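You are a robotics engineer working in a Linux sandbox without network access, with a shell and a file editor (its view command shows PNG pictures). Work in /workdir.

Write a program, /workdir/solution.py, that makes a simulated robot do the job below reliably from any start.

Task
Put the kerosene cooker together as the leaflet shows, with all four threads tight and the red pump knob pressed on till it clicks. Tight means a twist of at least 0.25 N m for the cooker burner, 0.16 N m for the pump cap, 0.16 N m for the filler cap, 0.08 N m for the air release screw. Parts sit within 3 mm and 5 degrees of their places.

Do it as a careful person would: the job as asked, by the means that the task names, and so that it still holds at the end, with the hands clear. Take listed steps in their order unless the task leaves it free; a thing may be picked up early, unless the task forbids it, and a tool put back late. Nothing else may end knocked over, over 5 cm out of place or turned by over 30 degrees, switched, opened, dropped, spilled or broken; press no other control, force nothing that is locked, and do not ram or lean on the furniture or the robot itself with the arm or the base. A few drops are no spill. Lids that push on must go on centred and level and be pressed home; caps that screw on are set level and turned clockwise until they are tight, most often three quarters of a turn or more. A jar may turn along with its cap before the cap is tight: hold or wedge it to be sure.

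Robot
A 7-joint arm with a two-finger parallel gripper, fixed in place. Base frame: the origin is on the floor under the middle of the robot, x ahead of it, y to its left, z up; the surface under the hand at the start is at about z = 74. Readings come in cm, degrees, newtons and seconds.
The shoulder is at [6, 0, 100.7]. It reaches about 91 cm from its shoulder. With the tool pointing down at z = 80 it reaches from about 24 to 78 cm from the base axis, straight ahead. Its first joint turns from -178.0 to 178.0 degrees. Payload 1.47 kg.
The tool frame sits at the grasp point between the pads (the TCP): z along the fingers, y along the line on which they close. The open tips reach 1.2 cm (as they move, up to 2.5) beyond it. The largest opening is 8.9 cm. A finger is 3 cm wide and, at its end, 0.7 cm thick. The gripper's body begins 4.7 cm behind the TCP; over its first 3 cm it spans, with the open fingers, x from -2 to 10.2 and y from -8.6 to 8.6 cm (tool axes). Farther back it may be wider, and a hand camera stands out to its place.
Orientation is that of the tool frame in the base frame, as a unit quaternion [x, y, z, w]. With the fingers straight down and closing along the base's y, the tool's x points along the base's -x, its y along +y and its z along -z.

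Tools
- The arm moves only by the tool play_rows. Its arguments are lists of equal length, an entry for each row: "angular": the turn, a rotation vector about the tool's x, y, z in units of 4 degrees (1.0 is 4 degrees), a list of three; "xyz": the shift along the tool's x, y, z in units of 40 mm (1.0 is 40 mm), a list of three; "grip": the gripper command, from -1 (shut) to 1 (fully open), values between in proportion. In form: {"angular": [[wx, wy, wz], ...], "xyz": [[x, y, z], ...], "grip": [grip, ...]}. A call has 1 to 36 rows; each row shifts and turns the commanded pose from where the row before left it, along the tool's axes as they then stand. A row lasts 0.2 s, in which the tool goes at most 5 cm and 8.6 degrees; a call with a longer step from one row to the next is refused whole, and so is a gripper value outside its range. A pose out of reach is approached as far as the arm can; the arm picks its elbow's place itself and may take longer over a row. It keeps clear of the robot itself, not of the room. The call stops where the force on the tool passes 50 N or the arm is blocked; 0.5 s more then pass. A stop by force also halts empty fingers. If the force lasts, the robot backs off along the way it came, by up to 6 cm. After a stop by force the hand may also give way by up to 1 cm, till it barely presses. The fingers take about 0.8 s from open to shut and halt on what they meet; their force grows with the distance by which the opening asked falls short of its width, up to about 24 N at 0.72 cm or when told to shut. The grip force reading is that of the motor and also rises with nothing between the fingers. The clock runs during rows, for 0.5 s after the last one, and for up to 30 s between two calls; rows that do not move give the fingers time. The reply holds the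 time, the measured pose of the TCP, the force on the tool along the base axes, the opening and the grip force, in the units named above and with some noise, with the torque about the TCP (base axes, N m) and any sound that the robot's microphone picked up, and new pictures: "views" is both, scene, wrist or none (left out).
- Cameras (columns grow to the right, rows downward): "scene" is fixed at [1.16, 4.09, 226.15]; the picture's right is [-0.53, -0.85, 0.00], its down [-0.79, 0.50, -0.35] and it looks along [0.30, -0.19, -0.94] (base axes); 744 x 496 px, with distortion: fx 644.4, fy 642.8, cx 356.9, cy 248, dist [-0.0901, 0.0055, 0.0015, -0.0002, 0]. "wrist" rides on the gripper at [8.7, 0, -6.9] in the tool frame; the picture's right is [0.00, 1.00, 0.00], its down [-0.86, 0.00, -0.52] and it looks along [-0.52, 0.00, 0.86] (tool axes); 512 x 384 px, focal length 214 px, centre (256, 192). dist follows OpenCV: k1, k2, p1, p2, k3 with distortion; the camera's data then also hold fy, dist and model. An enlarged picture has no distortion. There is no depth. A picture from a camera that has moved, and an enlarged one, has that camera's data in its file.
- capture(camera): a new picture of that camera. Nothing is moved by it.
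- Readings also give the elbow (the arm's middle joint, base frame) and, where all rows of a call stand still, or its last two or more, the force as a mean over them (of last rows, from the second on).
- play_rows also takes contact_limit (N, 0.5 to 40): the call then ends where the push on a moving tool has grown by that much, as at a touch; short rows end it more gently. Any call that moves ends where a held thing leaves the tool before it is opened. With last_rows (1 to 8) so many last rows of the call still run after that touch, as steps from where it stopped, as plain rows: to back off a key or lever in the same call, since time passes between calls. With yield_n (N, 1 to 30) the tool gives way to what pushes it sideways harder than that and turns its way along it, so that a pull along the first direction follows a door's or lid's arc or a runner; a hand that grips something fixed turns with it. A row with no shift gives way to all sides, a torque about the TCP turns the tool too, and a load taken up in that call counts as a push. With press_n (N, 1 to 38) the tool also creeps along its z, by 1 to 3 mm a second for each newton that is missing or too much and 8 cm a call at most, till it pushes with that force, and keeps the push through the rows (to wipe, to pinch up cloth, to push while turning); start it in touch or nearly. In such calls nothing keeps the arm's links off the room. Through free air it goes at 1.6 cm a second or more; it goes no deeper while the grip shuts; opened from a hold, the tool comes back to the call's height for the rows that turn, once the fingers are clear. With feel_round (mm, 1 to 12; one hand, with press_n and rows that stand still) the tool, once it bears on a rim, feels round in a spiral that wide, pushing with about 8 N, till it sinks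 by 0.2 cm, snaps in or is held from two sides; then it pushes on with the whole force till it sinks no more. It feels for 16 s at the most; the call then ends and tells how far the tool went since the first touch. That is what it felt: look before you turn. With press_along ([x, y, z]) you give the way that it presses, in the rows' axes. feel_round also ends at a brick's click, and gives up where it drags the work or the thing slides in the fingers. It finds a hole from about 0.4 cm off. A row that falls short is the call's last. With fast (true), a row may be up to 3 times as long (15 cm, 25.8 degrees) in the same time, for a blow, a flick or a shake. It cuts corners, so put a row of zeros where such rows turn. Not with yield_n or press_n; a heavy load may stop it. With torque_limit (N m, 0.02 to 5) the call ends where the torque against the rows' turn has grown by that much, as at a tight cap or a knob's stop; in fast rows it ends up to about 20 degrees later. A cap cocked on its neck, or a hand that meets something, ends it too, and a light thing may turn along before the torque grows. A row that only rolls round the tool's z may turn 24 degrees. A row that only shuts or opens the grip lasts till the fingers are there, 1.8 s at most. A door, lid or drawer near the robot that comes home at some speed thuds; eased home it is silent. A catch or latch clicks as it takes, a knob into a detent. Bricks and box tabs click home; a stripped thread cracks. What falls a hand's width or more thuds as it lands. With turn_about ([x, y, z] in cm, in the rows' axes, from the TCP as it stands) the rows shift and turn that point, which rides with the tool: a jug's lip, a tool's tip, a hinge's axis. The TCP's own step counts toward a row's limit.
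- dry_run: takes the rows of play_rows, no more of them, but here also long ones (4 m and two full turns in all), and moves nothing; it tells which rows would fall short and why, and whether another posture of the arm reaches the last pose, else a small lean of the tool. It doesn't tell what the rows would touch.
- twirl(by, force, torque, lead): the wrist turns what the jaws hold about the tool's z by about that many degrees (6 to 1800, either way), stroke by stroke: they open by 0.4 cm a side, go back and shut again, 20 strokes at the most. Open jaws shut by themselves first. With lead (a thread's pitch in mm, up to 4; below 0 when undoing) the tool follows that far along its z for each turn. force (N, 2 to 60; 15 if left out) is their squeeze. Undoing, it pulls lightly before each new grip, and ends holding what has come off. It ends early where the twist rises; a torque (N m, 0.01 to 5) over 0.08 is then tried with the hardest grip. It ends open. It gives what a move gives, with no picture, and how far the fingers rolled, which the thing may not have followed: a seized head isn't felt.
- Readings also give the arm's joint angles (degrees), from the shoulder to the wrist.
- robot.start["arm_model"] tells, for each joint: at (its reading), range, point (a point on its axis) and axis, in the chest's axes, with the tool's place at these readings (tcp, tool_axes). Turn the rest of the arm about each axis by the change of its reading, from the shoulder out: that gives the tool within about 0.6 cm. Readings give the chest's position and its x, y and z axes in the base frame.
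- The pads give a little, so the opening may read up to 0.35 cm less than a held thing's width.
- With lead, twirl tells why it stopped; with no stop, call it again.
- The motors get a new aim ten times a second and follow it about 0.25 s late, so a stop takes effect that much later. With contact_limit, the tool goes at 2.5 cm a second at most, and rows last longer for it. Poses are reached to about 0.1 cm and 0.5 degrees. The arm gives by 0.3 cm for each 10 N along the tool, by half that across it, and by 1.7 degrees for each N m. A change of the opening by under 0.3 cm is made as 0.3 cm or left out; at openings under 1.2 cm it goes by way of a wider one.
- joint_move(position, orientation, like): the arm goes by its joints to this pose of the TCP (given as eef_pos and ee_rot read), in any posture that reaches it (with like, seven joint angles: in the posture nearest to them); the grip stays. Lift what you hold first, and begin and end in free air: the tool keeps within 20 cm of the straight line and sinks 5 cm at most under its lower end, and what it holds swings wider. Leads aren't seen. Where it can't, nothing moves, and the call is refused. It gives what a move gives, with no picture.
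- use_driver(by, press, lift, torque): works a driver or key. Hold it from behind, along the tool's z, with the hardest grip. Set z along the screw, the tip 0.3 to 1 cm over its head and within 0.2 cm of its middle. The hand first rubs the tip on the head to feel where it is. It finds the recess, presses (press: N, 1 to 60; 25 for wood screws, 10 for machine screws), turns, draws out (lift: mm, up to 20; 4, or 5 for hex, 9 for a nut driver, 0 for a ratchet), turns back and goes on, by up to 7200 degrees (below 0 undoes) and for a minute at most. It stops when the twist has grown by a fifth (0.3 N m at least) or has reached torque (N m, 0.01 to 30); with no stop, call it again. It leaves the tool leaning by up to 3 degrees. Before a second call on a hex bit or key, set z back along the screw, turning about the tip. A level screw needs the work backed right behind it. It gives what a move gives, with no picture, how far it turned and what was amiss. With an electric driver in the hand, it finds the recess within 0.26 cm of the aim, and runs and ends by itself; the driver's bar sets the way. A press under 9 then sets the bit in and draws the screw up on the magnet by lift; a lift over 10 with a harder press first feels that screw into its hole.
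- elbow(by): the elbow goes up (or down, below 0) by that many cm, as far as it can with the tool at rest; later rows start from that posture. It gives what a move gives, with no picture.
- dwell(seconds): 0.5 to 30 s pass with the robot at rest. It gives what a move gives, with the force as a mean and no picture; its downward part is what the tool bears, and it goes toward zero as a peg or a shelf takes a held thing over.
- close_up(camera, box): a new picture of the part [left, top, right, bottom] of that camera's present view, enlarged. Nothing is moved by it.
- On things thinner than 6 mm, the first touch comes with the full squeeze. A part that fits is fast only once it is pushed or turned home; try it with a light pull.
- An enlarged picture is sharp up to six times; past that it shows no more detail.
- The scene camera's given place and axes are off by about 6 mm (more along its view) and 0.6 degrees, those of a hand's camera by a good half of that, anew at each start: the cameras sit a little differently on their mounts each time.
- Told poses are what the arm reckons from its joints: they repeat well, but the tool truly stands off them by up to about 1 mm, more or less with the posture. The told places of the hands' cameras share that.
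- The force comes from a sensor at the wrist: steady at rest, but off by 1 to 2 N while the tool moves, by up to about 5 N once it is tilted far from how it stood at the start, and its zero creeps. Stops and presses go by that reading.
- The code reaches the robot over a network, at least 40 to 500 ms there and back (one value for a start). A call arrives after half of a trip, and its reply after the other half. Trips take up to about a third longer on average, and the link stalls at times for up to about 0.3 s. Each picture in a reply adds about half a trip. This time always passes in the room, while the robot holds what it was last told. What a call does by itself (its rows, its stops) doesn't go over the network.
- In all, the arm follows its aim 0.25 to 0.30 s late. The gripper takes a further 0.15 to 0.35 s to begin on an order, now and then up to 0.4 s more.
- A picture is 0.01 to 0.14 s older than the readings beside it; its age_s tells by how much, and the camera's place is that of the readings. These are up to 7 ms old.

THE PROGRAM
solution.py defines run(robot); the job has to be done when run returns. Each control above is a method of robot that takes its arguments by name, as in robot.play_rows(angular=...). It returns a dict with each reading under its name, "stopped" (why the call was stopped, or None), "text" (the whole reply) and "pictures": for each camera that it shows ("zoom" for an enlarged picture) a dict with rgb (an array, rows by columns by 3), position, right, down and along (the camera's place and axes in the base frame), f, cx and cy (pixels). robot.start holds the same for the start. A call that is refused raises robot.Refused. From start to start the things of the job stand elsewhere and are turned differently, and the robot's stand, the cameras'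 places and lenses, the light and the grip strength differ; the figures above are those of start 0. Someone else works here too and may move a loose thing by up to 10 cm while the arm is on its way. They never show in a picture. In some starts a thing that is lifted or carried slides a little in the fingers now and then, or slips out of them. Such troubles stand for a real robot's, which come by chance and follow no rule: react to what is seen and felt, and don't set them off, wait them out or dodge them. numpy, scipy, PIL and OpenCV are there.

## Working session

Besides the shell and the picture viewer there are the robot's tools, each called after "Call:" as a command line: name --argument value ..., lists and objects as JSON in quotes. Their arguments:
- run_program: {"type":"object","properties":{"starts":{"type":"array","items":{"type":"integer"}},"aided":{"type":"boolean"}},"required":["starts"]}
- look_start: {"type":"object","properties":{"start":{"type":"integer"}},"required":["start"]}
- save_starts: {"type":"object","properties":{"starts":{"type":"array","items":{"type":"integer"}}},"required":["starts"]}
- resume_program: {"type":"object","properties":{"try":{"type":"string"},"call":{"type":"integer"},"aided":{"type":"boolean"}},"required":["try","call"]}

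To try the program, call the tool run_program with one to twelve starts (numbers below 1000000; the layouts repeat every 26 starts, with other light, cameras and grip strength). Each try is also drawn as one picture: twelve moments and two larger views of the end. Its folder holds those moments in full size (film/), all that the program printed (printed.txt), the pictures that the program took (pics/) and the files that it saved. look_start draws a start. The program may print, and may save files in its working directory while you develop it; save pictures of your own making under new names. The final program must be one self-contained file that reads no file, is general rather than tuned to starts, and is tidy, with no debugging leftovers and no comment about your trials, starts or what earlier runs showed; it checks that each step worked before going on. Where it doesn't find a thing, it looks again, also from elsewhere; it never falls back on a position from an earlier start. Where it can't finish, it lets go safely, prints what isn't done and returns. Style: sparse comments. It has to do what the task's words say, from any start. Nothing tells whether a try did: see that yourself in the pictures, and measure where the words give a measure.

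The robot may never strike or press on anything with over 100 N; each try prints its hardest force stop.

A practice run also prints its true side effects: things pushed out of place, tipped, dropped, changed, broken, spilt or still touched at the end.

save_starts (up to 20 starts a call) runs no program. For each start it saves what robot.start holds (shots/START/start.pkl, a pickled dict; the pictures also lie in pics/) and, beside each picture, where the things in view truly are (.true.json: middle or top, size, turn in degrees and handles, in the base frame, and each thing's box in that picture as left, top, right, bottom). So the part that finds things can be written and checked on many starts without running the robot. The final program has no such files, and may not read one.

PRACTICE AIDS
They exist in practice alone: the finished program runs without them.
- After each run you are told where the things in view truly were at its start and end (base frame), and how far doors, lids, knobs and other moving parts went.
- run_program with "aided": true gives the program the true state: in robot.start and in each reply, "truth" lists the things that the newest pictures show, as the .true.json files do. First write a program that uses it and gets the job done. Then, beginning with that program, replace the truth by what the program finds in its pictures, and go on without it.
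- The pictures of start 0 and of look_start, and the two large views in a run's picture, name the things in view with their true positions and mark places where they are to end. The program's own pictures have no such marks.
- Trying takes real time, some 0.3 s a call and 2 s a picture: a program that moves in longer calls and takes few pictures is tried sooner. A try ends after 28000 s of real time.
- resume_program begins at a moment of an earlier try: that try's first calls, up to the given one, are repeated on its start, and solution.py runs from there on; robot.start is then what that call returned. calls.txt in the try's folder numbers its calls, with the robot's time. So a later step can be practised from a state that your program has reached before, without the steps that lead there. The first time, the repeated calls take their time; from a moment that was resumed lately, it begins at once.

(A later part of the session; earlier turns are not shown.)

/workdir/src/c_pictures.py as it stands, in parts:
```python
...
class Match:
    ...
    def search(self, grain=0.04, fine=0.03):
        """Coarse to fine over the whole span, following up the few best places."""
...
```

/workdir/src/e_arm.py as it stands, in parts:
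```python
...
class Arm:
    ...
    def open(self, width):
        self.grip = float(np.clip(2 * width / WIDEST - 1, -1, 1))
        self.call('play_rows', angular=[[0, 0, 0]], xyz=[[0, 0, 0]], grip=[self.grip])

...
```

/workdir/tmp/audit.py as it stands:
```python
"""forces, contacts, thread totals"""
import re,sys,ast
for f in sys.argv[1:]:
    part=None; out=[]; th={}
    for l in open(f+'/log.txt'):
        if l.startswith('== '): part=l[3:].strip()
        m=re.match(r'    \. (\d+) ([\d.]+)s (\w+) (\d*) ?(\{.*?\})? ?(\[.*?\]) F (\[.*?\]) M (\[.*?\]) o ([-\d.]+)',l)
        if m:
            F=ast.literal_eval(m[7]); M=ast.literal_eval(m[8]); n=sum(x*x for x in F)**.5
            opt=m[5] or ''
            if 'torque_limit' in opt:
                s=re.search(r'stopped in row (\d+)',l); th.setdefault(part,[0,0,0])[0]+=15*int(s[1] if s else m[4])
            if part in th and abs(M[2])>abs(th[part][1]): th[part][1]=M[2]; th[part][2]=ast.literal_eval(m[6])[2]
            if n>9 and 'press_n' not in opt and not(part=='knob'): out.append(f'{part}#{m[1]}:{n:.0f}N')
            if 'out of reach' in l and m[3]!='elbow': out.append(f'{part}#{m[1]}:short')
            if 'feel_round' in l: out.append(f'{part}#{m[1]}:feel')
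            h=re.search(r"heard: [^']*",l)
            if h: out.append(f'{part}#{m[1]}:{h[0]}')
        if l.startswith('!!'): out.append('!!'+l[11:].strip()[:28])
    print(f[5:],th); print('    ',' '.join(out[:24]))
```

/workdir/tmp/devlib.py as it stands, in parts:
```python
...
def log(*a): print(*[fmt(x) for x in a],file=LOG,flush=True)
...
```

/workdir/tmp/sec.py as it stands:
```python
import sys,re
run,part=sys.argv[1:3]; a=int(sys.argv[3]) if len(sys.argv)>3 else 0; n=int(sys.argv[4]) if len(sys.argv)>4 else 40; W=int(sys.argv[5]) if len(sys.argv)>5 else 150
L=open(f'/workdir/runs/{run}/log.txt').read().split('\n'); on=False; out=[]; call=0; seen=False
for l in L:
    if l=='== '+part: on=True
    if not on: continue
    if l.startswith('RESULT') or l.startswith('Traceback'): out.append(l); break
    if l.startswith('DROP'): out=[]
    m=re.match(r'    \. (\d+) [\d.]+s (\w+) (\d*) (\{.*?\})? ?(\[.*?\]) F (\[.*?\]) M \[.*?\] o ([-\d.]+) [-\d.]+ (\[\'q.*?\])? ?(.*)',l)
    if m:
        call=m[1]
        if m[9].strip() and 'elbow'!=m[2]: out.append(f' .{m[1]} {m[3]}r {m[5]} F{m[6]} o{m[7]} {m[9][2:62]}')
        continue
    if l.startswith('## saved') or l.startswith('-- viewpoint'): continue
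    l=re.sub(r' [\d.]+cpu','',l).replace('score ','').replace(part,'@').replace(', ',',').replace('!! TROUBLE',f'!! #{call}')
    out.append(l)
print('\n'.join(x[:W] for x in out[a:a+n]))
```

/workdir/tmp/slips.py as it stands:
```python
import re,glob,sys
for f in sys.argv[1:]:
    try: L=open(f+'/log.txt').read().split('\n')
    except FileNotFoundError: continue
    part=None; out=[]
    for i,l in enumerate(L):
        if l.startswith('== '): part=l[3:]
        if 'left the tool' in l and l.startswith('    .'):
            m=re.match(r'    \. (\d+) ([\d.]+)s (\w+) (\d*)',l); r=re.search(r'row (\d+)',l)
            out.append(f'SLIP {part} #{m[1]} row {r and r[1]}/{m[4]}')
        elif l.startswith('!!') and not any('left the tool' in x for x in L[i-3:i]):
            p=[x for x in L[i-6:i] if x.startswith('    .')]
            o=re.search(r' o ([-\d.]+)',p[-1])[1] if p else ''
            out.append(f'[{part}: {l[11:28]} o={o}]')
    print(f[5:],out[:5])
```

View /workdir/tmp/m.png

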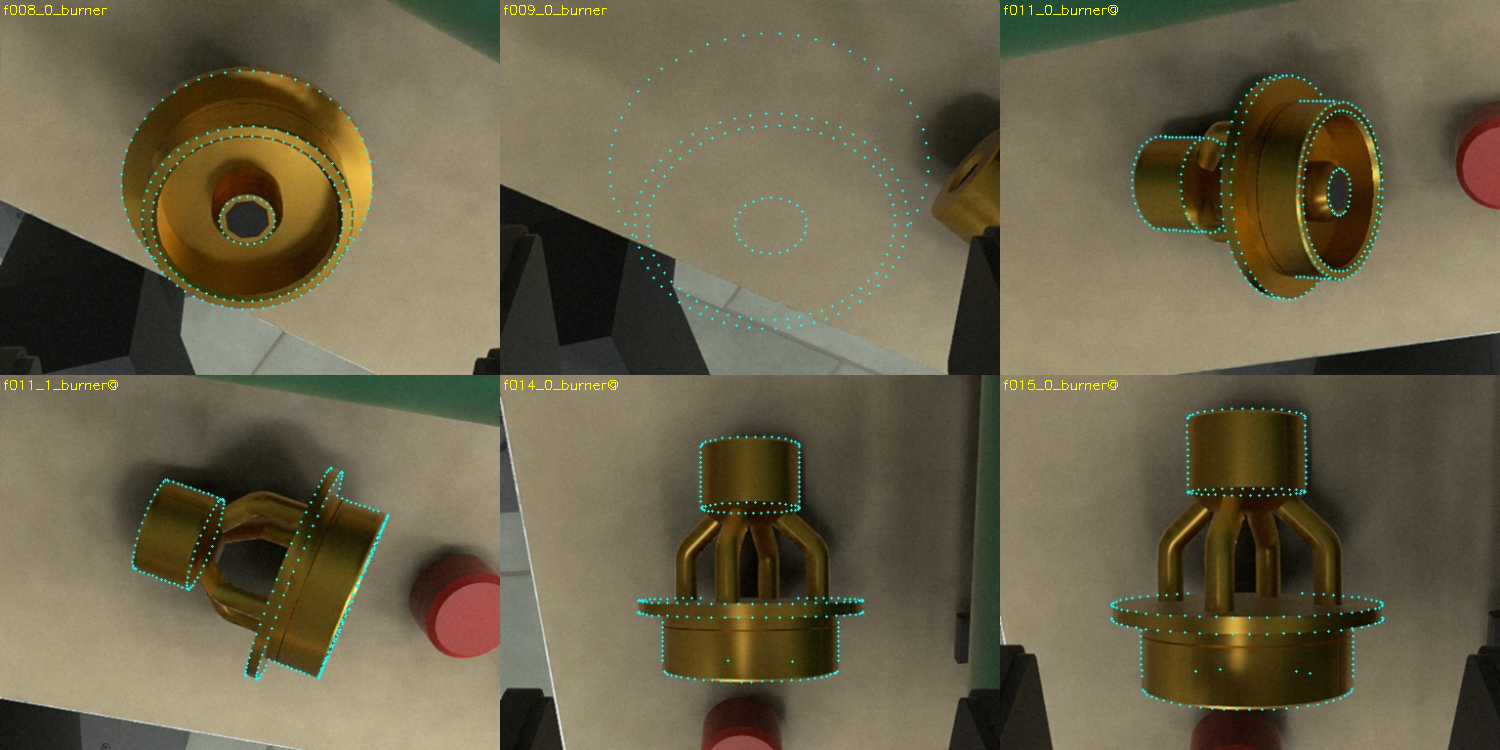

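```bash
cd /workdir && python3 tmp/slips.py runs/047_*; python3 tmp/audit.py runs/047_start* | cut -c1-200; for s in 139 141 142 145 146 147; do echo "=== $s"; grep -B3 -A1 '!! TROUBLE' runs/047_start$s/log.txt | grep -v saved | cut -c1-170; grep -- '-- note' runs/047_start$s/log.txt | tail -n +3 | cut -c1-150; done
```

```text
047_start139 ['SLIP pump cap #588 row 11/20']
047_start141 ['SLIP air screw #426 row 7/22']
047_start142 ['[spirit cup: the spirit cup is o=7.01]']
047_start143 []
047_start144 ['[burner: the burner is not o=6.2]', '[burner: the burner is not o=6.6]', '[burner: the burner is not o=6.56]', '[burner: the burner is not o=6.56]', '[burner: the burner is not o=6.56]']
047_start145 ['SLIP leg 4 #368 row 5/5']
047_start146 ['SLIP air screw #411 row 1/22']
047_start147 ['[burner: the burner is not o=5.8]', '[burner: the burner is not o=5.75]']
047_start139 {'burner': [1755, 0.53, 86.13], 'air screw': [2400, 0.16, 89.45], 'filler cap': [1290, 0.27, 88.02], 'pump cap': [1260, 0.27, 88.23]}
     !!the pump cap is not where it knob#768:heard: snap
047_start141 {'burner': [1725, 0.51, 86.06], 'air screw': [2475, 0.24, 89.53], 'filler cap': [1350, 0.28, 88.06], 'pump cap': [1275, 0.24, 88.14]}
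     !!the air screw is not where i knob#737:heard: snap
047_start142 {'burner': [1770, 0.47, 86.14], 'air screw': [2430, 0.14, 89.49], 'filler cap': [1305, 0.29, 88.06], 'pump cap': [1290, 0.25, 88.12]}
     !!the spirit cup is not where  knob#744:heard: snap
047_start143 {'burner': [1755, 0.55, 86.17], 'air screw': [2415, -0.15, 89.47], 'filler cap': [1305, 0.28, 88.08], 'pump cap': [1260, 0.28, 88.16]}
     knob#745:heard: snap
047_start144 {}
     !!the burner is not where it w !!the burner is not where it w !!the burner is not where it w !!the burner is not where it w !!the burner is not where it w !!the burner is not where it w !!the bur
047_start145 {'burner': [1770, 0.59, 86.12], 'air screw': [2460, 0.24, 89.58], 'filler cap': [1320, 0.3, 88.03], 'pump cap': [1305, 0.3, 88.22]}
     !!the leg 4 is not where it wa knob#801:heard: snap
047_start146 {'burner': [1710, 0.37, 86.13], 'air screw': [2415, 0.16, 89.5], 'filler cap': [1260, 0.29, 88.05], 'pump cap': [1275, 0.27, 88.23]}
     !!the air screw is not where i knob#709:heard: snap
047_start147 {'burner': [1830, 0.62, 86.77], 'air screw': [2415, -0.14, 89.49], 'filler cap': [1305, -0.27, 88.04], 'pump cap': [1275, 0.28, 88.18]}
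     !!the burner is not where it w !!the burner is not where it w knob#777:heard: snap
=== 139
    . 587 1029.5s rows 5  [53.77, 7.02, 81.78] F [0.3, 0.1, 0.1] M [0.0, 0.04, 0.01] o 3.16 26.0  
-- viewpoint [48.4, 60.7, 97.2, 7.0, 0.2] 0.5cpu
    . 588 1033.0s rows 20  [53.05, 30.03, 81.6] F [0.8, 0.2, 0.1] M [-0.02, 0.1, 0.02] o 0.0 20.9 ['q', 33, 27, 0, 106, 0, 46, -7] ['stopped in row 11: the held thing lef
!! TROUBLE the pump cap is not where it was
-- note 605 missing [] {'pump cap': [53.7, 26.0, 0, 180]} 6cpu
=== 141
    . 425 799.3s rows 5  [5.99, 51.76, 82.65] F [-0.6, -0.6, 0.0] M [0.1, -0.1, -0.01] o 3.0 27.7  
-- viewpoint [38.0, 49.9, 94.5, -2.7, 0.2] 0.1cpu
    . 426 801.6s rows 22  [20.27, 49.15, 83.57] F [-0.8, -0.9, 0.1] M [0.15, -0.12, -0.02] o 0.0 22.2 ['q', 62, 18, 12, 118, -5, 45, 4] ['stopped in row 7: the held thing
!! TROUBLE the air screw is not where it was
-- note 443 missing [] {'air screw': [15.8, 50.3, -12, 0]} 20cpu
=== 142
    . 80 175.6s rows 10 {'contact_limit': 8} [38.71, 45.43, 78.86] F [0.0, 0.1, 0.5] M [-0.01, 0.01, 0.0] o 7.01 0.0  
    . 81 177.0s dwell   [38.71, 45.4, 78.86] F [0.02, 0.0, 0.3] M [-0.02, -0.02, 0.0] o 7.01 0.1  
  fit 2 spirit cup score 0.02 n 162 x [-0.36, 0.29] at [38.29, 45.64, 74.0]
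!! TROUBLE the spirit cup is not where it was
-- note 100 missing [] {'spirit cup': [44.8, 52.2, 0, 0]} 11cpu
=== 145
    . 367 755.5s rows 1  [7.78, 65.66, 87.49] F [-0.06, 0.2, 0.38] M [-0.02, -0.06, -0.01] o 1.19 27.5  
    . 368 757.6s rows 5  [7.66, 65.56, 92.46] F [0.0, 0.1, 0.2] M [0.02, 0.0, -0.01] o 0.0 22.6  ['stopped in row 5: the held thing left the tool; the commanded pose is n
    . 369 758.9s dwell   [7.67, 65.56, 92.46] F [-0.08, 0.17, -0.02] M [-0.01, 0.0, -0.01] o 0.0 22.3  
!! TROUBLE the leg 4 is not where it was
-- note 387 missing [] {'holder': [13.2, 59.8, 133, 0]} 5cpu
=== 146
    . 410 718.8s rows 5  [11.47, 51.57, 82.67] F [1.3, -0.1, 0.3] M [-0.01, 0.19, 0.01] o 2.65 1.2  
-- viewpoint [34.5, 65.3, 94.5, 0.7, -0.0] 0.1cpu
    . 411 719.6s rows 22  [11.39, 51.62, 82.67] F [0.9, -0.2, 0.7] M [0.01, 0.14, 0.01] o 0.0 19.0 ['q', 67, 21, 18, 116, -9, 45, 8] ['stopped in row 1: the held thing le
!! TROUBLE the air screw is not where it was
-- note 428 missing [] {'air screw': [11.4, 51.7, -6, 0]} 13cpu
=== 147
    . 174 300.1s rows 3  [43.87, 36.52, 92.07] F [0.2, 0.0, 0.4] M [0.0, 0.03, 0.0] o 5.8 0.1  
    . 175 301.3s dwell   [43.88, 36.53, 92.05] F [0.46, 0.19, 0.62] M [-0.02, 0.06, 0.0] o 5.8 0.1  
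  fit 14 burner score 0.67 n 185 x [-0.14, -0.42] at [43.82, 36.06, 79.5]
!! TROUBLE the burner is not where it was
--
    . 206 343.5s rows 3  [43.87, 36.09, 92.89] F [0.4, 0.2, 0.0] M [-0.04, 0.08, 0.0] o 5.75 0.1  
    . 207 344.7s dwell   [43.89, 36.09, 92.85] F [0.5, 0.22, 0.24] M [-0.02, 0.07, 0.0] o 5.75 0.0  
  fit 16 burner score 0.65 n 186 x [-0.14, -0.39] at [43.83, 36.1, 79.5]
!! TROUBLE the burner is not where it was
```

```bash
cd /workdir && python3 tmp/sec.py 047_start147 'burner' 0 130 200 | cut -c1-200; sed -n '/^== burner/,/^== inner/p' runs/047_start147/log.txt | sed -n '52,150p' | cut -c1-190
```

```text
== @
-- plan @ ((0,0),[84.0,53.0,81.0,21.0,0.0])
  fit 8 @ 0.71 n 186 x [0.06,-0.05] at [11.88,52.32,74.0]
  fit 9 @ 0.71 n 183 x [-0.0,0.0] at [11.88,52.32,74.0]
  fit 10 @ 0.62 n 164 x [-0.03] at [44.01,36.41,87.8]
  fit 11 @ 0.62 n 164 x [-0.03,0.0,0.11] at [44.0,36.4,87.8]
  fit 12 @ 0.61 n 164 x [-0.01,-0.03,-0.01,0.22] at [43.99,36.39,87.79]
  fit 13 stud 0.66 n 24 x [-0.01,0.03] at [43.96,36.48,74.0]
 .122 15r [44.0, 36.5, 86.95] F[0.2, -0.2, 0.7] o4.6 stopped in row 13: the force on the tool chang']
 .161 35r [43.89, 36.49, 86.07] F[-0.4, -0.6, 1.0] o4.55 stopped in row 4: the torque grew by the amount asked; the c
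-- tighten @ {'@': 1454}
  fit 14 @ 0.67 n 185 x [-0.14,-0.42] at [43.82,36.06,79.5]
!! #175 the @ is not where it was
  fit 15 @ 0.48 n 191 x [0.01,-0.16] at [43.97,36.32,80.1]
 .191 35r [43.91, 36.09, 86.87] F[-1.0, -1.7, 1.4] o4.49 stopped in row 2: the torque grew by the amount asked; the c
-- tighten @ {'@': 1455}
  fit 16 @ 0.65 n 186 x [-0.14,-0.39] at [43.83,36.1,79.5]
!! #207 the @ is not where it was
  fit 17 @ 0.48 n 191 x [0.01,-0.13] at [43.97,36.35,80.1]
 .221 35r [44.03, 36.07, 86.8] F[-0.1, -0.2, 1.3] o4.49 stopped in row 3: the torque grew by the amount asked; the c
-- tighten @ {'@': 1458}
  fit 18 @ 0.64 n 186 x [-0.09,-0.38] at [43.88,36.11,79.5]
== inner cap
-- plan inner cap ((0,0),[78.0,49.0,78.0,42.0,0.0])
  fit 19 inner cap 0.78 n 98 x [0.03,-0.07] at [16.54,47.7,74.0]
  fit 20 inner cap 0.77 n 98 x [0.05,-0.01] at [16.59,47.69,74.0]
  fit 21 inner cap 0.53 n 88 x [0.04] at [43.91,36.58,90.09]
  fit 22 inner cap 0.54 n 88 x [0.04,0.03,0.47] at [43.9,36.56,90.12]
  fit 23 inner cap 0.53 n 88 x [-0.03,0.04,0.0,0.67] at [43.87,36.54,90.09]
  fit 24 @ 0.64 n 181 x [-0.11,-0.39] at [43.85,36.09,79.5]
 .257 19r [43.87, 36.12, 87.97] F[0.2, -0.1, 0.9] o2.37 stopped in row 17: the force on the tool chang']
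  fit 25 inner cap 0.8 n 98 x [0.01,-0.01] at [43.86,36.09,84.1]
== outer cap
-- plan outer cap ((0,0),[72.0,77.0,78.0,3.0,15.0])
  fit 26 outer cap 0.73 n 152 x [0.0,-0.12] at [29.24,73.5,74.0]
  fit 27 outer cap 0.67 n 152 x [0.01,-0.02] at [29.25,73.48,74.0]
  fit 28 outer cap 0.66 n 148 x [-0.01] at [41.39,34.15,92.0]
  fit 29 outer cap 0.68 n 148 x [-0.01,0.03,-0.1] at [41.4,34.15,92.03]
  fit 30 outer cap 0.68 n 148 x [-0.01,-0.01,0.02,-0.04] at [41.39,34.15,92.02]
  fit 31 @ 0.72 n 180 x [0.01,-0.01] at [43.86,36.08,79.5]
 .279 27r [43.82, 36.04, 88.33] F[-0.2, -0.3, 1.1] o3.75 stopped in row 25: the force on the tool chang']
  fit 32 outer cap 0.73 n 152 x [-0.04,-0.02] at [43.82,36.06,84.1]
== wind ring
-- plan wind ring ((0,0),[100.0,75.0,77.0,5.0,15.0])
  fit 33 wind ring 0.73 n 158 x [0.07,-0.03] at [-6.37,73.8,74.0]
  fit 34 wind ring 0.72 n 158 x [0.01,0.0] at [-6.36,73.8,74.0]
  fit 35 wind ring 0.67 n 154 x [-0.01] at [40.18,33.15,94.04]
  fit 36 wind ring 0.68 n 154 x [-0.01,0.03,-0.39] at [40.19,33.16,94.07]
  fit 37 wind ring 0.67 n 154 x [0.0,-0.01,0.04,-0.4] at [40.19,33.16,94.07]
  fit 38 @ 0.71 n 152 x [-0.0,0.03] at [43.86,36.11,79.5]
 .308 33r [43.87, 36.16, 87.06] F[-0.1, 0.0, 1.3] o5.47 stopped in row 32: the force on the tool chang']
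  fit 39 wind ring 0.77 n 158 x [-0.04,-0.02] at [43.82,36.09,83.8]
== leg 1
-- free_spot air screw [0.5,52.6]
-- plan air screw ((0,0),[29.0,57.0,77.0,101.0,-0.0])
  fit 40 air screw 0.64 n 156 x [0.04,-0.03,0.77] at [54.85,29.22,75.21] tilt 112
  fit 41 air screw 0.62 n 156 x [-0.01,-0.0,-0.12] at [54.84,29.22,75.21] tilt 112
  fit 42 air screw 0.48 n 155 x [0.02] at [0.49,52.63,80.09] tilt 112
  fit 43 air screw 0.58 n 155 x [0.02,0.05,0.15] at [0.5,52.63,80.14] tilt 112
  fit 44 air screw 0.58 n 154 x [0.04,0.02,0.09,-0.29] at [0.5,52.66,80.19] tilt 112
 .330 10r [0.72, 50.78, 76.59] F[-0.1, -0.1, 0.9] o2.99 stopped in row 7: the force on the tool change']
-- plan leg 1 ((0,0),[75.0,60.0,87.0,-5.0,-0.0])
  fit 45 leg 1 0.77 n 93 x [0.05,0.02] at [21.89,57.64,74.6]
  fit 46 leg 1 0.68 n 93 x [-0.01,-0.04] at [21.88,57.6,74.6]
  fit 47 leg 1 0.51 n 110 x [-0.05] at [54.37,34.85,83.61]
  fit 48 leg 1 0.53 n 110 x [-0.06,-0.0,0.21] at [54.35,34.81,83.61]
  fit 49 leg 1 0.53 n 110 x [-0.0,-0.07,-0.01,0.21] at [54.34,34.81,83.6]
  fit 50 socket 1 0.7 n 55 x [-0.01,-0.16] at [54.39,34.8,74.0]
 .350 36r [54.48, 34.82, 87.94] F[-0.3, 0.1, 1.2] o1.2 stopped in row 34: the force on the tool chang']
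  fit 51 leg 1 0.69 n 89 x [-0.01,0.0] at [54.38,34.8,75.2]
== leg 2
-- plan leg 2 ((0,0),[79.0,62.0,87.0,6.0,0.0])
  fit 52 leg 1 0.77 n 93 x [0.07,-0.01] at [17.54,60.66,74.6]
  fit 53 leg 1 0.69 n 93 x [0.03,0.0] at [17.57,60.67,74.6]
  fit 54 leg 1 0.64 n 110 x [0.0] at [42.64,25.5,83.55]
  fit 55 leg 1 0.66 n 110 x [0.0,0.02,0.21] at [42.6,25.47,83.57]
  fit 56 leg 1 0.66 n 110 x [-0.02,0.0,0.0,0.12] at [42.6,25.46,83.55]
  fit 57 socket 1 0.74 n 55 x [-0.14,0.17] at [42.56,25.58,74.0]
 .375 36r [42.55, 25.54, 87.97] F[0.1, 0.3, 0.9] o1.2 stopped in row 34: the force on the tool chang']
  fit 58 leg 1 0.69 n 89 x [-0.01,-0.01] at [42.55,25.57,75.2]
== leg 3
-- plan leg 3 ((0,0),[84.0,64.0,87.0,1.0,0.0])
  fit 59 leg 1 0.75 n 93 x [0.05,0.04] at [13.14,63.76,74.6]
  fit 60 leg 1 0.66 n 93 x [-0.01,-0.02] at [13.14,63.74,74.6]
  fit 61 leg 1 0.52 n 113 x [-0.01] at [44.82,46.68,83.74]
  fit 62 leg 1 0.52 n 113 x [-0.01,0.01,0.11] at [44.81,46.66,83.75]
  fit 63 leg 1 0.5 n 116 x [-0.09,-0.01,-0.07,-0.15] at [44.79,46.63,83.67]
  fit 64 socket 1 0.69 n 55 x [0.33,-0.05] at [45.18,46.61,74.0]
 .396 36r [45.26, 46.71, 87.96] F[-0.1, 0.1, 1.2] o1.2 stopped in row 34: the force on the tool chang']
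  fit 65 leg 1 0.49 n 89 x [0.02,0.02] at [45.2,46.63,75.2]
== leg 4
-- plan leg 4 ((0,0),[88.0,67.0,87.0,-3.0,0.0])
  fit 66 leg 1 0.76 n 93 x [0.09,0.04] at [8.81,66.82,74.6]
  fit 67 leg 1 0.7 n 93 x [-0.01,-0.02] at [8.81,66.79,74.6]
  fit 68 leg 1 0.72 n 115 x [0.02] at [33.58,37.28,83.96]
  fit 69 leg 1 0.71 n 115 x [0.02,0.0,0.2] at [33.56,37.25,83.96]
  fit 70 leg 1 0.72 n 110 x [-0.03,0.02,-0.03,0.1] at [33.56,37.24,83.94]
  fit 71 socket 1 0.72 n 55 x [-0.14,0.2] at [33.35,37.42,74.0]
 .424 36r [33.34, 37.45, 87.88] F[-0.1, 0.0, 1.1] o1.2 stopped in row 34: the force on the tool chang']
  fit 72 leg 1 0.67 n 89 x [0.02,-0.01] at [33.36,37.4,75.2]
== pan support
-- plan pan support ((4.85,0),[16.0,64.0,77.0,46.0,0.0])
  fit 73 pan support 0.68 n 396 x [0.04,-0.03,-0.09] at [69.69,22.39,74.0]
  fit 74 pan support 0.68 n 313 x [0.02,0.0,0.1] at [69.71,22.39,74.0]
  fit 75 pan support 0.65 n 262 x [0.03] at [43.86,36.24,96.41]
  fit 76 pan support 0.64 n 263 x [0.03,-0.01,-0.09] at [43.86,36.24,96.4]
  fit 77 pan support 0.64 n 266 x [-0.02,0.07,-0.04,0.01] at [43.82,36.27,96.36]
  fit 78 spigot 0.73 n 53 x [-0.02,-0.32] at [54.41,34.8,75.2]
  fit 79 spigot 0.71 n 53 x [-0.19,-0.16] at [42.55,25.57,75.2]
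  fit 80 spigot 0.71 n 47 x [0.19,-0.17] at [45.23,46.65,75.2]
  fit 81 spigot 0.7 n 53 x [0.0,0.03] at [33.35,37.44,75.2]
 .451 19r [40.03, 33.19, 91.03] F[0.4, -0.2, -1.4] o0.6 stopped in row 17: the force on the tool chang']
  fit 82 pan support 0.67 n 386 x [-0.0,0.03,-0.07] at [43.88,36.14,88.0]
== air screw
  fit 83 air screw 0.67 n 161 x [0.07,-0.06,0.38] at [0.52,52.57,75.21] tilt 112
  fit 84 air screw 0.64 n 161 x [-0.01,-0.0,-0.25] at [0.52,52.57,75.21] tilt 112
 .472 9r [0.47, 53.3, 77.16] F[0.3, 0.3, 1.3] o2.99 stopped in row 7: the force on the tool change']
-- plan air screw ((0,0),[96.0,52.0,78.0,0.0,-0.0])
  fit 85 air screw 0.71 n 133 x [0.03,-0.07,-0.23] at [0.65,51.61,74.0]
  fit 86 air screw 0.7 n 134 x [0.01,0.03,0.08] at [0.66,51.64,74.0]
  fit 87 air screw 0.47 n 135 x [-0.02] at [38.26,53.79,90.62]
  fit 88 air screw 0.47 n 135 x [-0.03,0.04,-2.86] at [38.33,53.86,90.66]
  fit 89 air screw 0.44 n 135 x [-0.21,-0.03,-0.15,-2.22] at [38.18,53.68,90.47]
  fit 90 valve 0.64 n 36 x [0.25,-0.12] at [38.54,53.71,74.0]
 .495 12r [38.52, 53.72, 89.46] F[0.1, 0.3, 1.2] o2.99 stopped in row 8: the force on the tool change']
 .547 15r [38.54, 53.75, 89.49] F[-1.6, 0.2, 0.4] o0.53 stopped in row 15: the torque grew by the amount asked; the 
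-- tighten air screw {'@': 1458,'air screw': 2156}
  fit 91 air screw 0.63 n 145 x [0.05,-0.05,0.45] at [38.58,53.66,85.2]
== filler cap
-- plan filler cap ((0,0),[-0.0,58.0,77.0,0.0,0.0])
    . 144 243.9s rows 17 {'torque_limit': 0.3525} [44.0, 36.41, 86.53] F [1.6, -0.8, 3.3] M [-0.02, 0.11, 0.04] o 4.49 28.0  
    . 145 245.2s rows 1  [43.89, 36.45, 86.42] F [0.97, -0.26, 1.48] M [0.01, 0.09, 0.0] o 5.84 0.1  
    . 146 247.8s rows 10  [43.92, 36.44, 86.41] F [0.4, -0.1, 0.4] M [0.0, 0.06, 0.01] o 5.84 0.0 ['q', 48, 17, -4, 113, 2, 50, -121] 
    . 147 249.6s rows 1  [43.93, 36.48, 86.43] F [0.55, 0.38, 0.18] M [-0.01, 0.05, 0.01] o 4.55 27.7  
    . 148 253.7s rows 17 {'torque_limit': 0.3525} [43.99, 36.44, 86.3] F [3.1, -0.1, 3.0] M [-0.22, 0.28, 0.04] o 4.55 27.5  
    . 149 255.2s rows 1  [43.9, 36.48, 86.21] F [1.22, -0.22, 1.5] M [0.0, 0.08, 0.01] o 5.8 0.0  
    . 150 258.3s rows 11  [43.92, 36.51, 86.25] F [0.5, 0.6, 0.6] M [-0.06, 0.08, 0.0] o 5.8 0.1 ['q', 47, 18, -3, 112, 1, 50, -121] 
    . 151 260.2s rows 1  [43.95, 36.48, 86.31] F [0.36, 0.31, 0.72] M [0.46, -0.2, 0.03] o 4.6 27.7  
    . 152 264.3s rows 17 {'torque_limit': 0.3525} [43.98, 36.4, 86.19] F [2.0, -1.1, 3.9] M [-0.09, 0.48, 0.04] o 4.6 27.6  
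    . 153 265.7s rows 1  [43.89, 36.45, 86.08] F [1.05, -0.21, 1.5] M [-0.03, 0.05, 0.0] o 5.8 0.0  
    . 154 268.6s rows 11  [43.87, 36.44, 86.09] F [0.0, -0.3, 0.3] M [0.03, 0.01, 0.0] o 5.8 0.1 ['q', 46, 17, -2, 113, 1, 49, -120] 
    . 155 270.5s rows 1  [44.03, 36.44, 86.22] F [1.09, -0.92, 1.86] M [-0.1, 0.1, -0.04] o 4.55 27.5  
    . 156 273.6s rows 12 {'torque_limit': 0.3525} [43.92, 36.47, 86.13] F [0.2, -1.3, 5.2] M [-0.08, 0.11, 0.04] o 4.55 27.5  
    . 157 277.4s rows 16 {'torque_limit': 0.3525} [43.96, 36.51, 86.1] F [2.3, -0.3, 3.1] M [-0.17, 0.48, 0.1] o 4.55 27.3  
    . 158 279.1s rows 1  [43.95, 36.51, 86.08] F [0.97, 0.12, 0.63] M [-0.02, 0.08, 0.0] o 5.8 0.1  
    . 159 281.7s rows 10  [43.87, 36.46, 85.97] F [0.1, 0.3, 0.4] M [-0.03, 0.04, 0.01] o 5.8 0.0 ['q', 46, 18, -2, 113, 1, 49, -121] 
    . 160 283.7s rows 1  [43.88, 36.47, 86.08] F [-0.09, -0.25, 1.99] M [0.34, -0.11, 0.05] o 4.55 27.6  
    . 161 285.2s rows 35 {'torque_limit': 0.3525} [43.89, 36.49, 86.07] F [-0.4, -0.6, 1.0] M [0.47, -0.2, -0.13] o 4.55 27.2  ['stopped in row 4: the torque grew by the amount asked; the co
    . 162 286.4s dwell   [43.87, 36.46, 86.06] F [0.52, 0.34, 0.91] M [-0.53, 0.42, -0.16] o 4.55 28.3  
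    . 163 287.4s rows 2  [43.86, 36.44, 86.06] F [-2.9, -5.3, 3.2] M [0.4, -0.17, 0.03] o 4.55 27.3  
    . 164 288.6s dwell   [43.9, 36.45, 86.06] F [-1.16, -2.94, 1.3] M [0.63, -0.27, 0.25] o 4.55 27.9  
    . 165 289.6s rows 2  [43.9, 36.43, 86.06] F [1.7, -0.2, -2.3] M [0.23, -0.09, 0.4] o 4.55 28.0  
    . 166 290.7s dwell   [43.9, 36.41, 86.08] F [-0.32, -2.32, 0.76] M [-0.41, 0.35, -0.01] o 4.55 27.4  
    . 167 291.8s rows 2  [43.92, 36.42, 86.08] F [-2.3, -5.4, 3.8] M [-0.29, 0.3, 0.21] o 4.55 27.6  
    . 168 292.9s dwell   [43.95, 36.42, 86.08] F [-0.23, -3.11, 0.38] M [0.51, -0.3, 0.32] o 4.55 27.3  
    . 169 293.9s rows 2  [43.93, 36.4, 86.08] F [2.0, -2.5, -1.6] M [0.15, -0.08, 0.4] o 4.55 28.3  
    . 170 295.1s dwell   [43.94, 36.4, 86.08] F [0.54, -4.44, 0.63] M [-0.43, 0.4, 0.15] o 4.55 27.7  
    . 171 296.1s rows 2  [43.94, 36.4, 86.08] F [-1.2, -6.6, 3.1] M [0.07, 0.11, 0.21] o 4.55 27.4  
    . 172 297.2s dwell   [43.94, 36.39, 86.08] F [0.37, -4.51, 0.84] M [0.47, -0.35, 0.41] o 4.55 28.1  
    . 173 298.9s rows 1  [43.94, 36.4, 86.09] F [0.61, -0.27, -0.45] M [0.02, 0.05, 0.0] o 5.8 0.1  
-- tighten burner {'burner': 1454} 0.1cpu
    . 174 300.1s rows 3  [43.87, 36.52, 92.07] F [0.2, 0.0, 0.4] M [0.0, 0.03, 0.0] o 5.8 0.1  
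    . 175 301.3s dwell   [43.88, 36.53, 92.05] F [0.46, 0.19, 0.62] M [-0.02, 0.06, 0.0] o 5.8 0.1  
  fit 14 burner score 0.67 n 185 x [-0.14, -0.42] at [43.82, 36.06, 79.5]
!! TROUBLE the burner is not where it was
## saved trouble 176
    . 177 304.2s rows 8  [43.84, 36.48, 100.09] F [0.4, 0.2, -0.1] M [-0.03, 0.06, 0.0] o 5.8 0.0  
    . 178 307.9s rows 15  [43.96, 36.51, 100.14] F [0.4, -0.1, 0.4] M [0.02, 0.07, 0.0] o 5.8 0.0 ['q', 50, 10, -7, 99, 1, 71, -1] 
    . 179 309.6s rows 1 {'contact_limit': 10} [44.06, 36.45, 97.94] F [0.4, 0.4, 0.3] M [-0.04, 0.07, -0.01] o 5.8 0.0  
    . 180 310.7s dwell   [44.05, 36.46, 97.94] F [0.34, 0.15, 0.41] M [0.0, 0.06, 0.0] o 5.8 0.0  
  fit 15 burner score 0.48 n 191 x [0.01, -0.16] at [43.97, 36.32, 80.1]
    . 182 312.4s rows 1  [44.05, 36.46, 97.94] F [0.33, 0.11, 0.43] M [-0.01, 0.08, 0.0] o 5.8 0.1  
    . 183 313.7s rows 3  [43.93, 36.51, 97.96] F [0.3, 0.0, 0.5] M [0.01, 0.07, 0.0] o 5.8 0.1  
    . 184 316.7s rows 2 {'contact_limit': 10} [44.02, 36.52, 91.89] F [0.6, 0.2, 0.6] M [-0.04, 0.1, 0.01] o 5.8 0.1  
    . 185 319.4s rows 10 {'contact_limit': 8} [43.89, 36.4, 86.82] F [0.6, -0.1, 0.2] M [0.0, 0.11, 0.0] o 5.8 0.0  
    . 186 321.0s rows 5  [43.93, 36.43, 86.86] F [0.3, -0.3, 0.0] M [0.03, 0.06, 0.0] o 5.8 0.0  
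    . 187 322.1s dwell   [43.9, 36.43, 86.89] F [0.39, 0.12, 0.23] M [-0.03, 0.05, 0.0] o 5.8 0.0  
    . 188 323.0s rows 1  [43.99, 36.51, 86.87] F [0.6, 0.7, 0.4] M [-0.1, 0.09, 0.0] o 5.8 0.1  
    . 189 324.1s dwell   [43.97, 36.5, 86.85] F [0.34, 0.39, 0.4] M [-0.06, 0.08, 0.0] o 5.8 0.0  
    . 190 325.9s rows 1  [43.9, 36.1, 86.88] F [-2.13, -6.08, 2.97] M [-0.12, 0.08, 0.27] o 4.49 27.5  
    . 191 326.9s rows 35 {'torque_limit': 0.3525} [43.91, 36.09, 86.87] F [-1.0, -1.7, 1.4] M [0.11, 0.0, -0.28] o 4.49 27.8  ['stopped in row 2: the torque grew by the amount asked; the com
    . 192 328.0s dwell   [43.91, 36.09, 86.87] F [0.12, -0.16, 1.01] M [0.28, -0.04, -0.17] o 4.49 27.2  
    . 193 329.1s rows 2  [43.91, 36.09, 86.87] F [-0.6, -1.7, 1.6] M [-0.01, 0.02, 0.09] o 4.49 27.1  
    . 194 330.2s dwell   [43.9, 36.09, 86.87] F [0.3, -0.29, 1.06] M [-0.08, 0.07, 0.03] o 4.49 26.8  
    . 195 331.2s rows 2  [43.9, 36.09, 86.87] F [0.9, 0.1, 0.5] M [-0.08, 0.14, 0.4] o 4.49 26.9  
    . 196 332.4s dwell   [43.89, 36.09, 86.87] F [0.32, -0.11, 0.94] M [0.25, -0.07, 0.16] o 4.49 27.8  
    . 197 333.4s rows 2  [43.89, 36.09, 86.87] F [1.4, 1.1, 0.4] M [0.06, 0.03, 0.49] o 4.49 27.5  
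    . 198 334.5s dwell   [43.88, 36.09, 86.86] F [0.25, -0.05, 0.97] M [-0.3, 0.24, 0.32] o 4.49 27.4  
    . 199 335.6s rows 2  [43.88, 36.09, 86.86] F [0.8, 0.3, 0.3] M [-0.27, 0.24, 0.38] o 4.49 26.6  
    . 200 336.7s dwell   [43.88, 36.1, 86.86] F [0.25, -0.1, 1.03] M [-0.31, 0.28, 0.24] o 4.49 27.0  
    . 201 337.8s rows 2  [43.87, 36.1, 86.85] F [-0.1, -0.8, 1.9] M [-0.24, 0.23, 0.42] o 4.53 27.6  
    . 202 338.9s dwell   [43.87, 36.1, 86.85] F [0.41, -0.15, 1.03] M [0.23, -0.08, 0.3] o 4.53 27.1  
    . 203 339.9s rows 2  [43.86, 36.1, 86.85] F [0.6, -0.2, 0.4] M [0.13, -0.01, 0.61] o 4.53 28.0  
    . 204 341.1s dwell   [43.85, 36.1, 86.84] F [0.37, -0.19, 1.16] M [-0.26, 0.27, 0.4] o 4.53 28.2  
    . 205 342.3s rows 1  [43.9, 36.08, 86.85] F [0.11, 0.07, 0.54] M [-0.04, 0.1, 0.0] o 5.75 0.1  
-- tighten burner {'burner': 1455} 0.1cpu
    . 206 343.5s rows 3  [43.87, 36.09, 92.89] F [0.4, 0.2, 0.0] M [-0.04, 0.08, 0.0] o 5.75 0.1  
    . 207 344.7s dwell   [43.89, 36.09, 92.85] F [0.5, 0.22, 0.24] M [-0.02, 0.07, 0.0] o 5.75 0.0  
  fit 16 burner score 0.65 n 186 x [-0.14, -0.39] at [43.83, 36.1, 79.5]
!! TROUBLE the burner is not where it was
## saved trouble 208
    . 209 347.7s rows 8  [43.89, 36.15, 100.86] F [0.4, 0.2, 0.2] M [-0.03, 0.09, -0.01] o 5.75 0.1  
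    . 210 351.6s rows 16  [43.99, 36.45, 100.87] F [0.3, 0.0, 0.2] M [0.0, 0.06, 0.0] o 5.75 0.0 ['q', 44, 10, 0, 98, 0, 72, 0] 
    . 211 353.4s rows 1 {'contact_limit': 10} [43.92, 36.5, 97.98] F [0.1, 0.1, 0.7] M [-0.01, 0.02, 0.0] o 5.75 0.1  
    . 212 354.5s dwell   [43.93, 36.5, 98.02] F [0.12, 0.01, 0.64] M [0.0, 0.03, 0.0] o 5.75 0.1  
  fit 17 burner score 0.48 n 191 x [0.01, -0.13] at [43.97, 36.35, 80.1]
    . 214 356.1s rows 1  [43.93, 36.5, 98.01] F [0.11, 0.01, 0.61] M [-0.02, 0.03, 0.0] o 5.75 0.1  
    . 215 357.2s rows 2  [44.05, 36.47, 97.89] F [0.2, 0.1, 0.6] M [-0.01, 0.04, 0.0] o 5.75 0.0  
    . 216 360.2s rows 2 {'contact_limit': 10} [44.01, 36.48, 91.95] F [0.1, 0.3, 0.6] M [-0.03, 0.02, 0.0] o 5.75 0.1  
    . 217 363.1s rows 11 {'contact_limit': 8} [43.99, 36.51, 86.9] F [0.3, 0.3, 0.9] M [-0.03, 0.04, 0.0] o 5.75 0.0  
    . 218 364.7s rows 5  [43.95, 36.45, 86.8] F [0.2, 0.2, 0.7] M [-0.03, 0.03, 0.0] o 5.75 0.1  
    . 219 365.8s dwell   [43.99, 36.44, 86.83] F [0.11, 0.14, 0.76] M [-0.04, -0.01, 0.0] o 5.75 0.1  
    . 220 367.8s rows 1  [43.92, 36.11, 86.83] F [-3.01, -5.22, 3.12] M [-0.16, 0.09, -0.13] o 4.53 27.7  
    . 221 368.9s rows 35 {'torque_limit': 0.3525} [44.03, 36.07, 86.8] F [-0.1, -0.2, 1.3] M [-0.3, 0.19, -0.02] o 4.49 27.3  ['stopped in row 3: the torque grew by the amount asked; the com
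    . 222 370.0s dwell   [44.03, 36.07, 86.8] F [-0.24, -0.16, 1.03] M [-0.16, 0.1, -0.08] o 4.49 27.5  
    . 223 371.1s rows 2  [44.03, 36.07, 86.8] F [1.1, 1.1, 0.3] M [-0.17, 0.13, 0.35] o 4.49 27.2  
    . 224 372.2s dwell   [44.03, 36.06, 86.8] F [0.05, -0.24, 1.07] M [-0.21, 0.16, 0.33] o 4.49 26.6  
    . 225 373.2s rows 2  [44.02, 36.07, 86.79] F [1.3, 1.0, 0.5] M [0.0, -0.02, 0.52] o 4.49 27.2  
    . 226 374.4s dwell   [44.02, 36.07, 86.79] F [0.03, -0.24, 1.09] M [-0.31, 0.22, 0.33] o 4.49 27.6  
    . 227 375.4s rows 2  [44.01, 36.07, 86.79] F [1.0, 0.6, 0.4] M [-0.14, 0.09, 0.55] o 4.49 27.3  
    . 228 376.5s dwell   [44.01, 36.07, 86.79] F [0.01, -0.24, 1.11] M [-0.34, 0.25, 0.27] o 4.53 27.8  
    . 229 377.6s rows 2  [44.0, 36.07, 86.78] F [1.4, 0.9, 0.5] M [-0.14, 0.1, 0.58] o 4.53 27.8  
    . 230 378.7s dwell   [44.0, 36.07, 86.78] F [0.1, -0.16, 1.13] M [-0.23, 0.21, 0.29] o 4.53 27.9  
    . 231 379.8s rows 2  [43.99, 36.07, 86.77] F [1.3, 1.0, 0.4] M [-0.15, 0.11, 0.57] o 4.53 27.5  
    . 232 380.9s dwell   [43.99, 36.07, 86.77] F [0.1, -0.21, 1.1] M [-0.28, 0.23, 0.3] o 4.53 27.7  
    . 233 381.9s rows 2  [43.98, 36.07, 86.77] F [-0.4, -0.8, 0.7] M [0.12, -0.08, 0.62] o 4.53 28.3  
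    . 234 383.1s dwell   [43.98, 36.07, 86.76] F [-0.02, -0.1, 1.11] M [0.25, -0.16, 0.46] o 4.53 27.8  
    . 235 384.3s rows 1  [44.05, 36.05, 86.77] F [-0.32, 0.17, 0.62] M [-0.03, 0.07, -0.01] o 5.75 0.1  
-- tighten burner {'burner': 1458} 0.1cpu
```

```bash
cd /workdir && cat > tmp/twists.py <<'EOF'
import sys,re,glob
for d in sys.argv[1:]:
    L=open(d+'/log.txt').read().split('\n'); seq=[]; out=[]
    for l in L:
        m=re.search(r' M \[([^\]]*)\]',l)
        if 'torque grew' in l: seq=[float(m.group(1).split(',')[2])]
        elif m and seq and float(re.search(r' o [\d.]+ ([\d.]+)',l).group(1))>5: seq.append(float(m.group(1).split(',')[2]))
        elif l.startswith('-- tighten'):
            n=l.split()[2]; t=re.findall(r': (\d+)',l)[-1]
            out.append(f"{n[:3]} {t} "+' '.join(f'{round(100*x)}' for x in seq)); seq=[]
    print(d[-3:],' | '.join(out))
EOF
python3 tmp/twists.py runs/046_start* runs/047_start*; grep -h -A14 'dwell' runs/047_start147/calls.txt | head -5
```

```text
131 bur 1452 -30 -4 23 20 26 28 24 22 24 21 26 20 28 22 29 20 53 33 34 23 56 33 57 41
132 bur 1465 -26 -12 26 6 24 14 26 12 12 20 24 13 41 26 46 29 43 30 42 24 45 21 49 37 | air 2153 -13 -12 12 11 16 15 17 17 | fil 1070 -19 -15 0 0 27 29 | pum 1071 -22 -21 24 26 29 28
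133 bur 1456 -35 -25 18 2 41 27 41 28 43 15 40 38 | air 2156 -8 -7 12 12 17 15 16 16 | fil 1087 -22 -22 15 19 27 25 28 24 29 23 28 27 30 25 27 21 31 23 31 29 | pum 1075 -18 -21 24 24 27 23 27 26 30 23 28 24 29 26 29 24 30 23 29 25 30 26 30 28
134 bur 1456 -25 -12 35 27 32 21 29 20 24 42 | air 2154 26 26 | fil 1082 -27 -28 -3 -2 25 23 28 25 28 21 30 23 29 23 28 25 39 36 | pum 1069 -14 -14 20 18 24 25
135 bur 1455 -20 -25 36 23 36 2 21 26 26 26 32 21 41 19 46 43 | air 2158 -10 -11 12 12 16 16 14 14 16 15 16 16 16 15 43 42 | fil 1069 -21 -16 16 20 26 25 | pum 1069 -14 -12 18 20 26 26
136 bur 1451 -33 5 12 -1 9 -4 20 29 14 15 37 35 | air 2156 -12 -12 9 8 14 13 9 10 14 13 10 11 15 14 14 13 15 15 | fil 1069 -25 -15 15 10 21 14 17 17 21 17 25 21 21 19 25 20 22 19 24 22 26 24 | pum 1083 -27 -27 17 17 23 22 22 24
137 bur 1457 -17 -16 29 17 51 22 55 36 | air 2158 -8 -11 9 8 13 13 14 13 15 14 14 14 14 13 14 15 | fil 1070 -24 -20 16 17 24 17 23 25 | pum 1070 -6 -7 18 22 29 29
138 bur 1453 -30 2 5 -3 32 34 28 5 21 33 25 9 41 40 | air 2154 35 35 | fil 1073 -25 -26 -5 -4 6 5 22 18 25 19 24 17 25 24 | pum 1070 -14 -8 19 18 21 20 23 18 24 16 23 20 23 19 27 21 25 25
139 bur 1456 -40 -32 13 -14 43 21 37 23 30 33 31 21 53 37 | air 2153 -11 -10 10 9 15 14 15 15 16 16 | fil 1071 -14 -14 21 19 23 24 27 24 27 25 | pum 1072 -17 -24 -2 -2 26 21 26 20 27 22 26 25
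141 bur 1453 -30 -24 9 15 27 27 27 30 30 7 32 27 30 33 26 31 27 34 51 36 | air 2161 -3 -1 12 12 13 12 24 23 | fil 1086 -24 -22 -3 -3 22 17 26 21 23 24 | pum 1070 -23 -23 20 18 24 24
142 bur 1460 -44 -16 26 2 34 42 | air 2152 -1 -3 10 9 13 12 14 13 14 13 7 6 14 14 | fil 1079 -13 -10 19 16 24 19 25 21 22 20 25 20 28 23 24 21 25 23 29 27 | pum 1076 -21 -19 15 12 22 25
143 bur 1454 -47 -36 39 29 33 35 | air 2156 -15 -15 10 9 15 14 | fil 1083 -23 -24 -3 -3 26 21 25 24 26 23 28 24 26 22 27 25 | pum 1069 -16 -14 16 18 25 20 25 20 13 18 25 19 27 20 28 26
144 
145 bur 1458 -41 -8 36 -2 35 1 22 4 24 32 59 36 | air 2162 7 8 24 22 | fil 1084 -29 -23 -2 -2 30 18 25 18 28 17 28 18 29 20 29 26 | pum 1073 -24 -20 -2 -1 20 25 28 23 29 28
146 bur 1453 -24 7 32 -7 4 -9 34 14 31 -2 34 27 35 10 18 34 29 17 36 8 24 37 | air 2156 -10 -9 12 11 16 14 16 15 16 16 | fil 1073 -24 -22 -2 -1 25 19 23 20 23 22 27 23 28 25 28 22 28 25 29 26 | pum 1071 -14 -15 24 21 27 27
147 bur 1454 -13 -16 3 25 40 -1 21 32 40 15 21 41 | bur 1455 -28 -17 9 3 40 16 49 32 38 24 42 30 61 40 | bur 1458 -2 -8 35 33 52 33 55 27 58 29 57 30 62 46 | air 2156 -14 -13 9 8 13 12 13 12 14 13 13 12 14 13 14 13 13 13 14 14 | fil 1075 -27 -24 -4 -4 25 23 25 21 25 22 27 24 | pum 1072 -19 -17 20 16 28 22 27 23 27 25
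2 6.7 s dwell
3 6.9 s close_up
4 7.1 s close_up
5 7.3 s close_up
6 7.5 s close_up
```

```bash
cd /workdir && cat tmp/mkres.sh; grep '## saved' runs/047_start146/log.txt | head -3; grep -n 'roll\|def stroke' src/h_job.py | head; sed -n '/^== burner/,/^== inner/p' runs/047_start146/log.txt | tail -32 | cut -c1-170
```

```text
#!/bin/sh
# mkres.sh state.pkl 'python lines using job'
cd /workdir; cat tmp/devlib.py > tmp/dev_cur.py; cat >> tmp/dev_cur.py <<EOT

def body(job):
$2
def run(robot):
    job=restore(robot,'/workdir/$1')
    try: body(job)
    except Exception: log(traceback.format_exc()); print(traceback.format_exc()[-300:])
    job.withdraw()
EOT
./build.sh tmp/dev_cur.py
## saved prepared 64
## saved done spirit cup 96
## saved done burner 177
229:    def stroke(self, part, degrees, zero):
236:            stopped = arm.roll(angle, step, thread.pitch * angle / 360, torque_limit=enough)
244:                    arm.roll(0.7, 0.35)
258:        arm.roll(arm.present()[3] - first, 24)
267:                    arm.roll(-self.turned[part.name] - 15, 10)
275:            arm.roll(-180 if thread.grip else arm.present()[3] - half, 24)
    . 149 250.3s rows 1  [43.8, 28.02, 86.13] F [0.51, -0.12, 0.35] M [-0.01, 0.06, 0.0] o 5.83 0.1  
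    . 150 252.9s rows 10  [43.77, 28.04, 85.99] F [0.4, -0.1, 0.1] M [0.0, 0.07, -0.01] o 5.83 0.1 ['q', 12, 10, 25, 125, -6, 47, -116] 
    . 151 254.9s rows 1  [43.83, 28.01, 86.16] F [-0.73, -0.91, 3.23] M [-0.04, 0.12, -0.03] o 4.55 25.8  
    . 152 256.4s rows 35 {'torque_limit': 0.3525} [43.83, 28.0, 86.15] F [1.2, 0.8, 0.6] M [-0.43, 0.32, -0.24] o 4.55 25.6  ['stopped in row 4: the torque grew by the am
    . 153 257.5s dwell   [43.83, 28.0, 86.15] F [0.3, -0.23, 0.34] M [0.25, -0.06, 0.07] o 4.55 25.8  
    . 154 258.5s rows 2  [43.83, 28.0, 86.15] F [1.4, 0.9, -0.9] M [-0.06, 0.12, 0.32] o 4.55 25.2  
    . 155 259.6s dwell   [43.83, 28.0, 86.14] F [0.2, -0.4, 0.3] M [-0.28, 0.19, -0.07] o 4.55 25.9  
    . 156 260.6s rows 2  [43.82, 28.0, 86.14] F [-1.1, -1.7, 2.5] M [-0.19, 0.14, 0.04] o 4.55 25.8  
    . 157 261.7s dwell   [43.82, 28.0, 86.14] F [0.21, -0.34, 0.19] M [0.23, -0.09, -0.09] o 4.55 25.0  
    . 158 262.7s rows 2  [43.81, 28.0, 86.14] F [1.3, 0.5, 0.0] M [-0.28, 0.3, 0.34] o 4.52 25.8  
    . 159 263.7s dwell   [43.81, 28.01, 86.14] F [0.21, -0.34, 0.2] M [-0.43, 0.37, 0.14] o 4.52 25.8  
    . 160 264.7s rows 2  [43.81, 28.0, 86.13] F [1.7, 0.8, -2.6] M [0.39, -0.13, 0.31] o 4.52 25.6  
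    . 161 265.8s dwell   [43.81, 28.01, 86.13] F [0.3, -0.57, 0.28] M [0.2, -0.11, -0.02] o 4.52 25.1  
    . 162 266.8s rows 2  [43.81, 28.01, 86.13] F [1.0, -0.3, -1.8] M [0.53, -0.22, 0.34] o 4.52 25.8  
    . 163 267.8s dwell   [43.81, 28.01, 86.13] F [0.25, -0.53, 0.41] M [-0.41, 0.45, 0.27] o 4.52 25.9  
    . 164 268.8s rows 2  [43.81, 28.0, 86.13] F [2.1, 1.4, -1.2] M [-0.17, 0.29, 0.35] o 4.52 25.9  
    . 165 269.9s dwell   [43.81, 28.01, 86.13] F [0.35, -0.48, 0.54] M [0.54, -0.35, 0.1] o 4.52 25.7  
    . 166 270.9s rows 2  [43.81, 28.01, 86.13] F [-1.6, -2.3, 1.6] M [0.37, -0.29, 0.18] o 4.52 26.1  
    . 167 271.9s dwell   [43.81, 28.01, 86.13] F [0.24, -0.42, 0.4] M [-0.21, 0.36, 0.34] o 4.52 25.4  
    . 168 273.0s rows 2  [43.81, 28.02, 86.13] F [-1.6, -2.1, 0.2] M [0.72, -0.47, 0.29] o 4.52 25.6  
    . 169 274.0s dwell   [43.81, 28.02, 86.13] F [-0.05, -0.61, 0.32] M [0.62, -0.47, 0.17] o 4.52 25.8  
    . 170 275.0s rows 2  [43.81, 28.01, 86.13] F [0.3, -0.9, -1.5] M [0.63, -0.47, 0.36] o 4.52 25.5  
    . 171 276.1s dwell   [43.81, 28.01, 86.13] F [0.3, -0.71, 0.42] M [0.32, -0.24, 0.08] o 4.52 25.3  
    . 172 277.1s rows 2  [43.81, 28.01, 86.13] F [-2.6, -3.2, 2.7] M [0.35, -0.32, 0.24] o 4.52 26.0  
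    . 173 278.1s dwell   [43.8, 28.01, 86.13] F [0.24, -0.51, 0.41] M [-0.4, 0.58, 0.37] o 4.52 25.2  
    . 174 279.3s rows 1  [43.81, 28.01, 86.13] F [0.3, -0.36, 0.29] M [0.01, 0.03, 0.0] o 5.76 0.1  
-- tighten burner {'burner': 1453} 0.1cpu
    . 175 280.5s rows 3  [43.81, 28.03, 92.15] F [0.3, 0.1, 0.5] M [-0.04, 0.06, 0.0] o 5.76 0.1  
    . 176 281.6s dwell   [43.81, 28.04, 92.13] F [0.37, 0.07, 0.24] M [-0.04, 0.06, 0.0] o 5.76 0.0  
  fit 14 burner score 0.67 n 185 x [-0.0, -0.03] at [43.8, 28.01, 79.5]
## saved done burner 177
== inner cap
```

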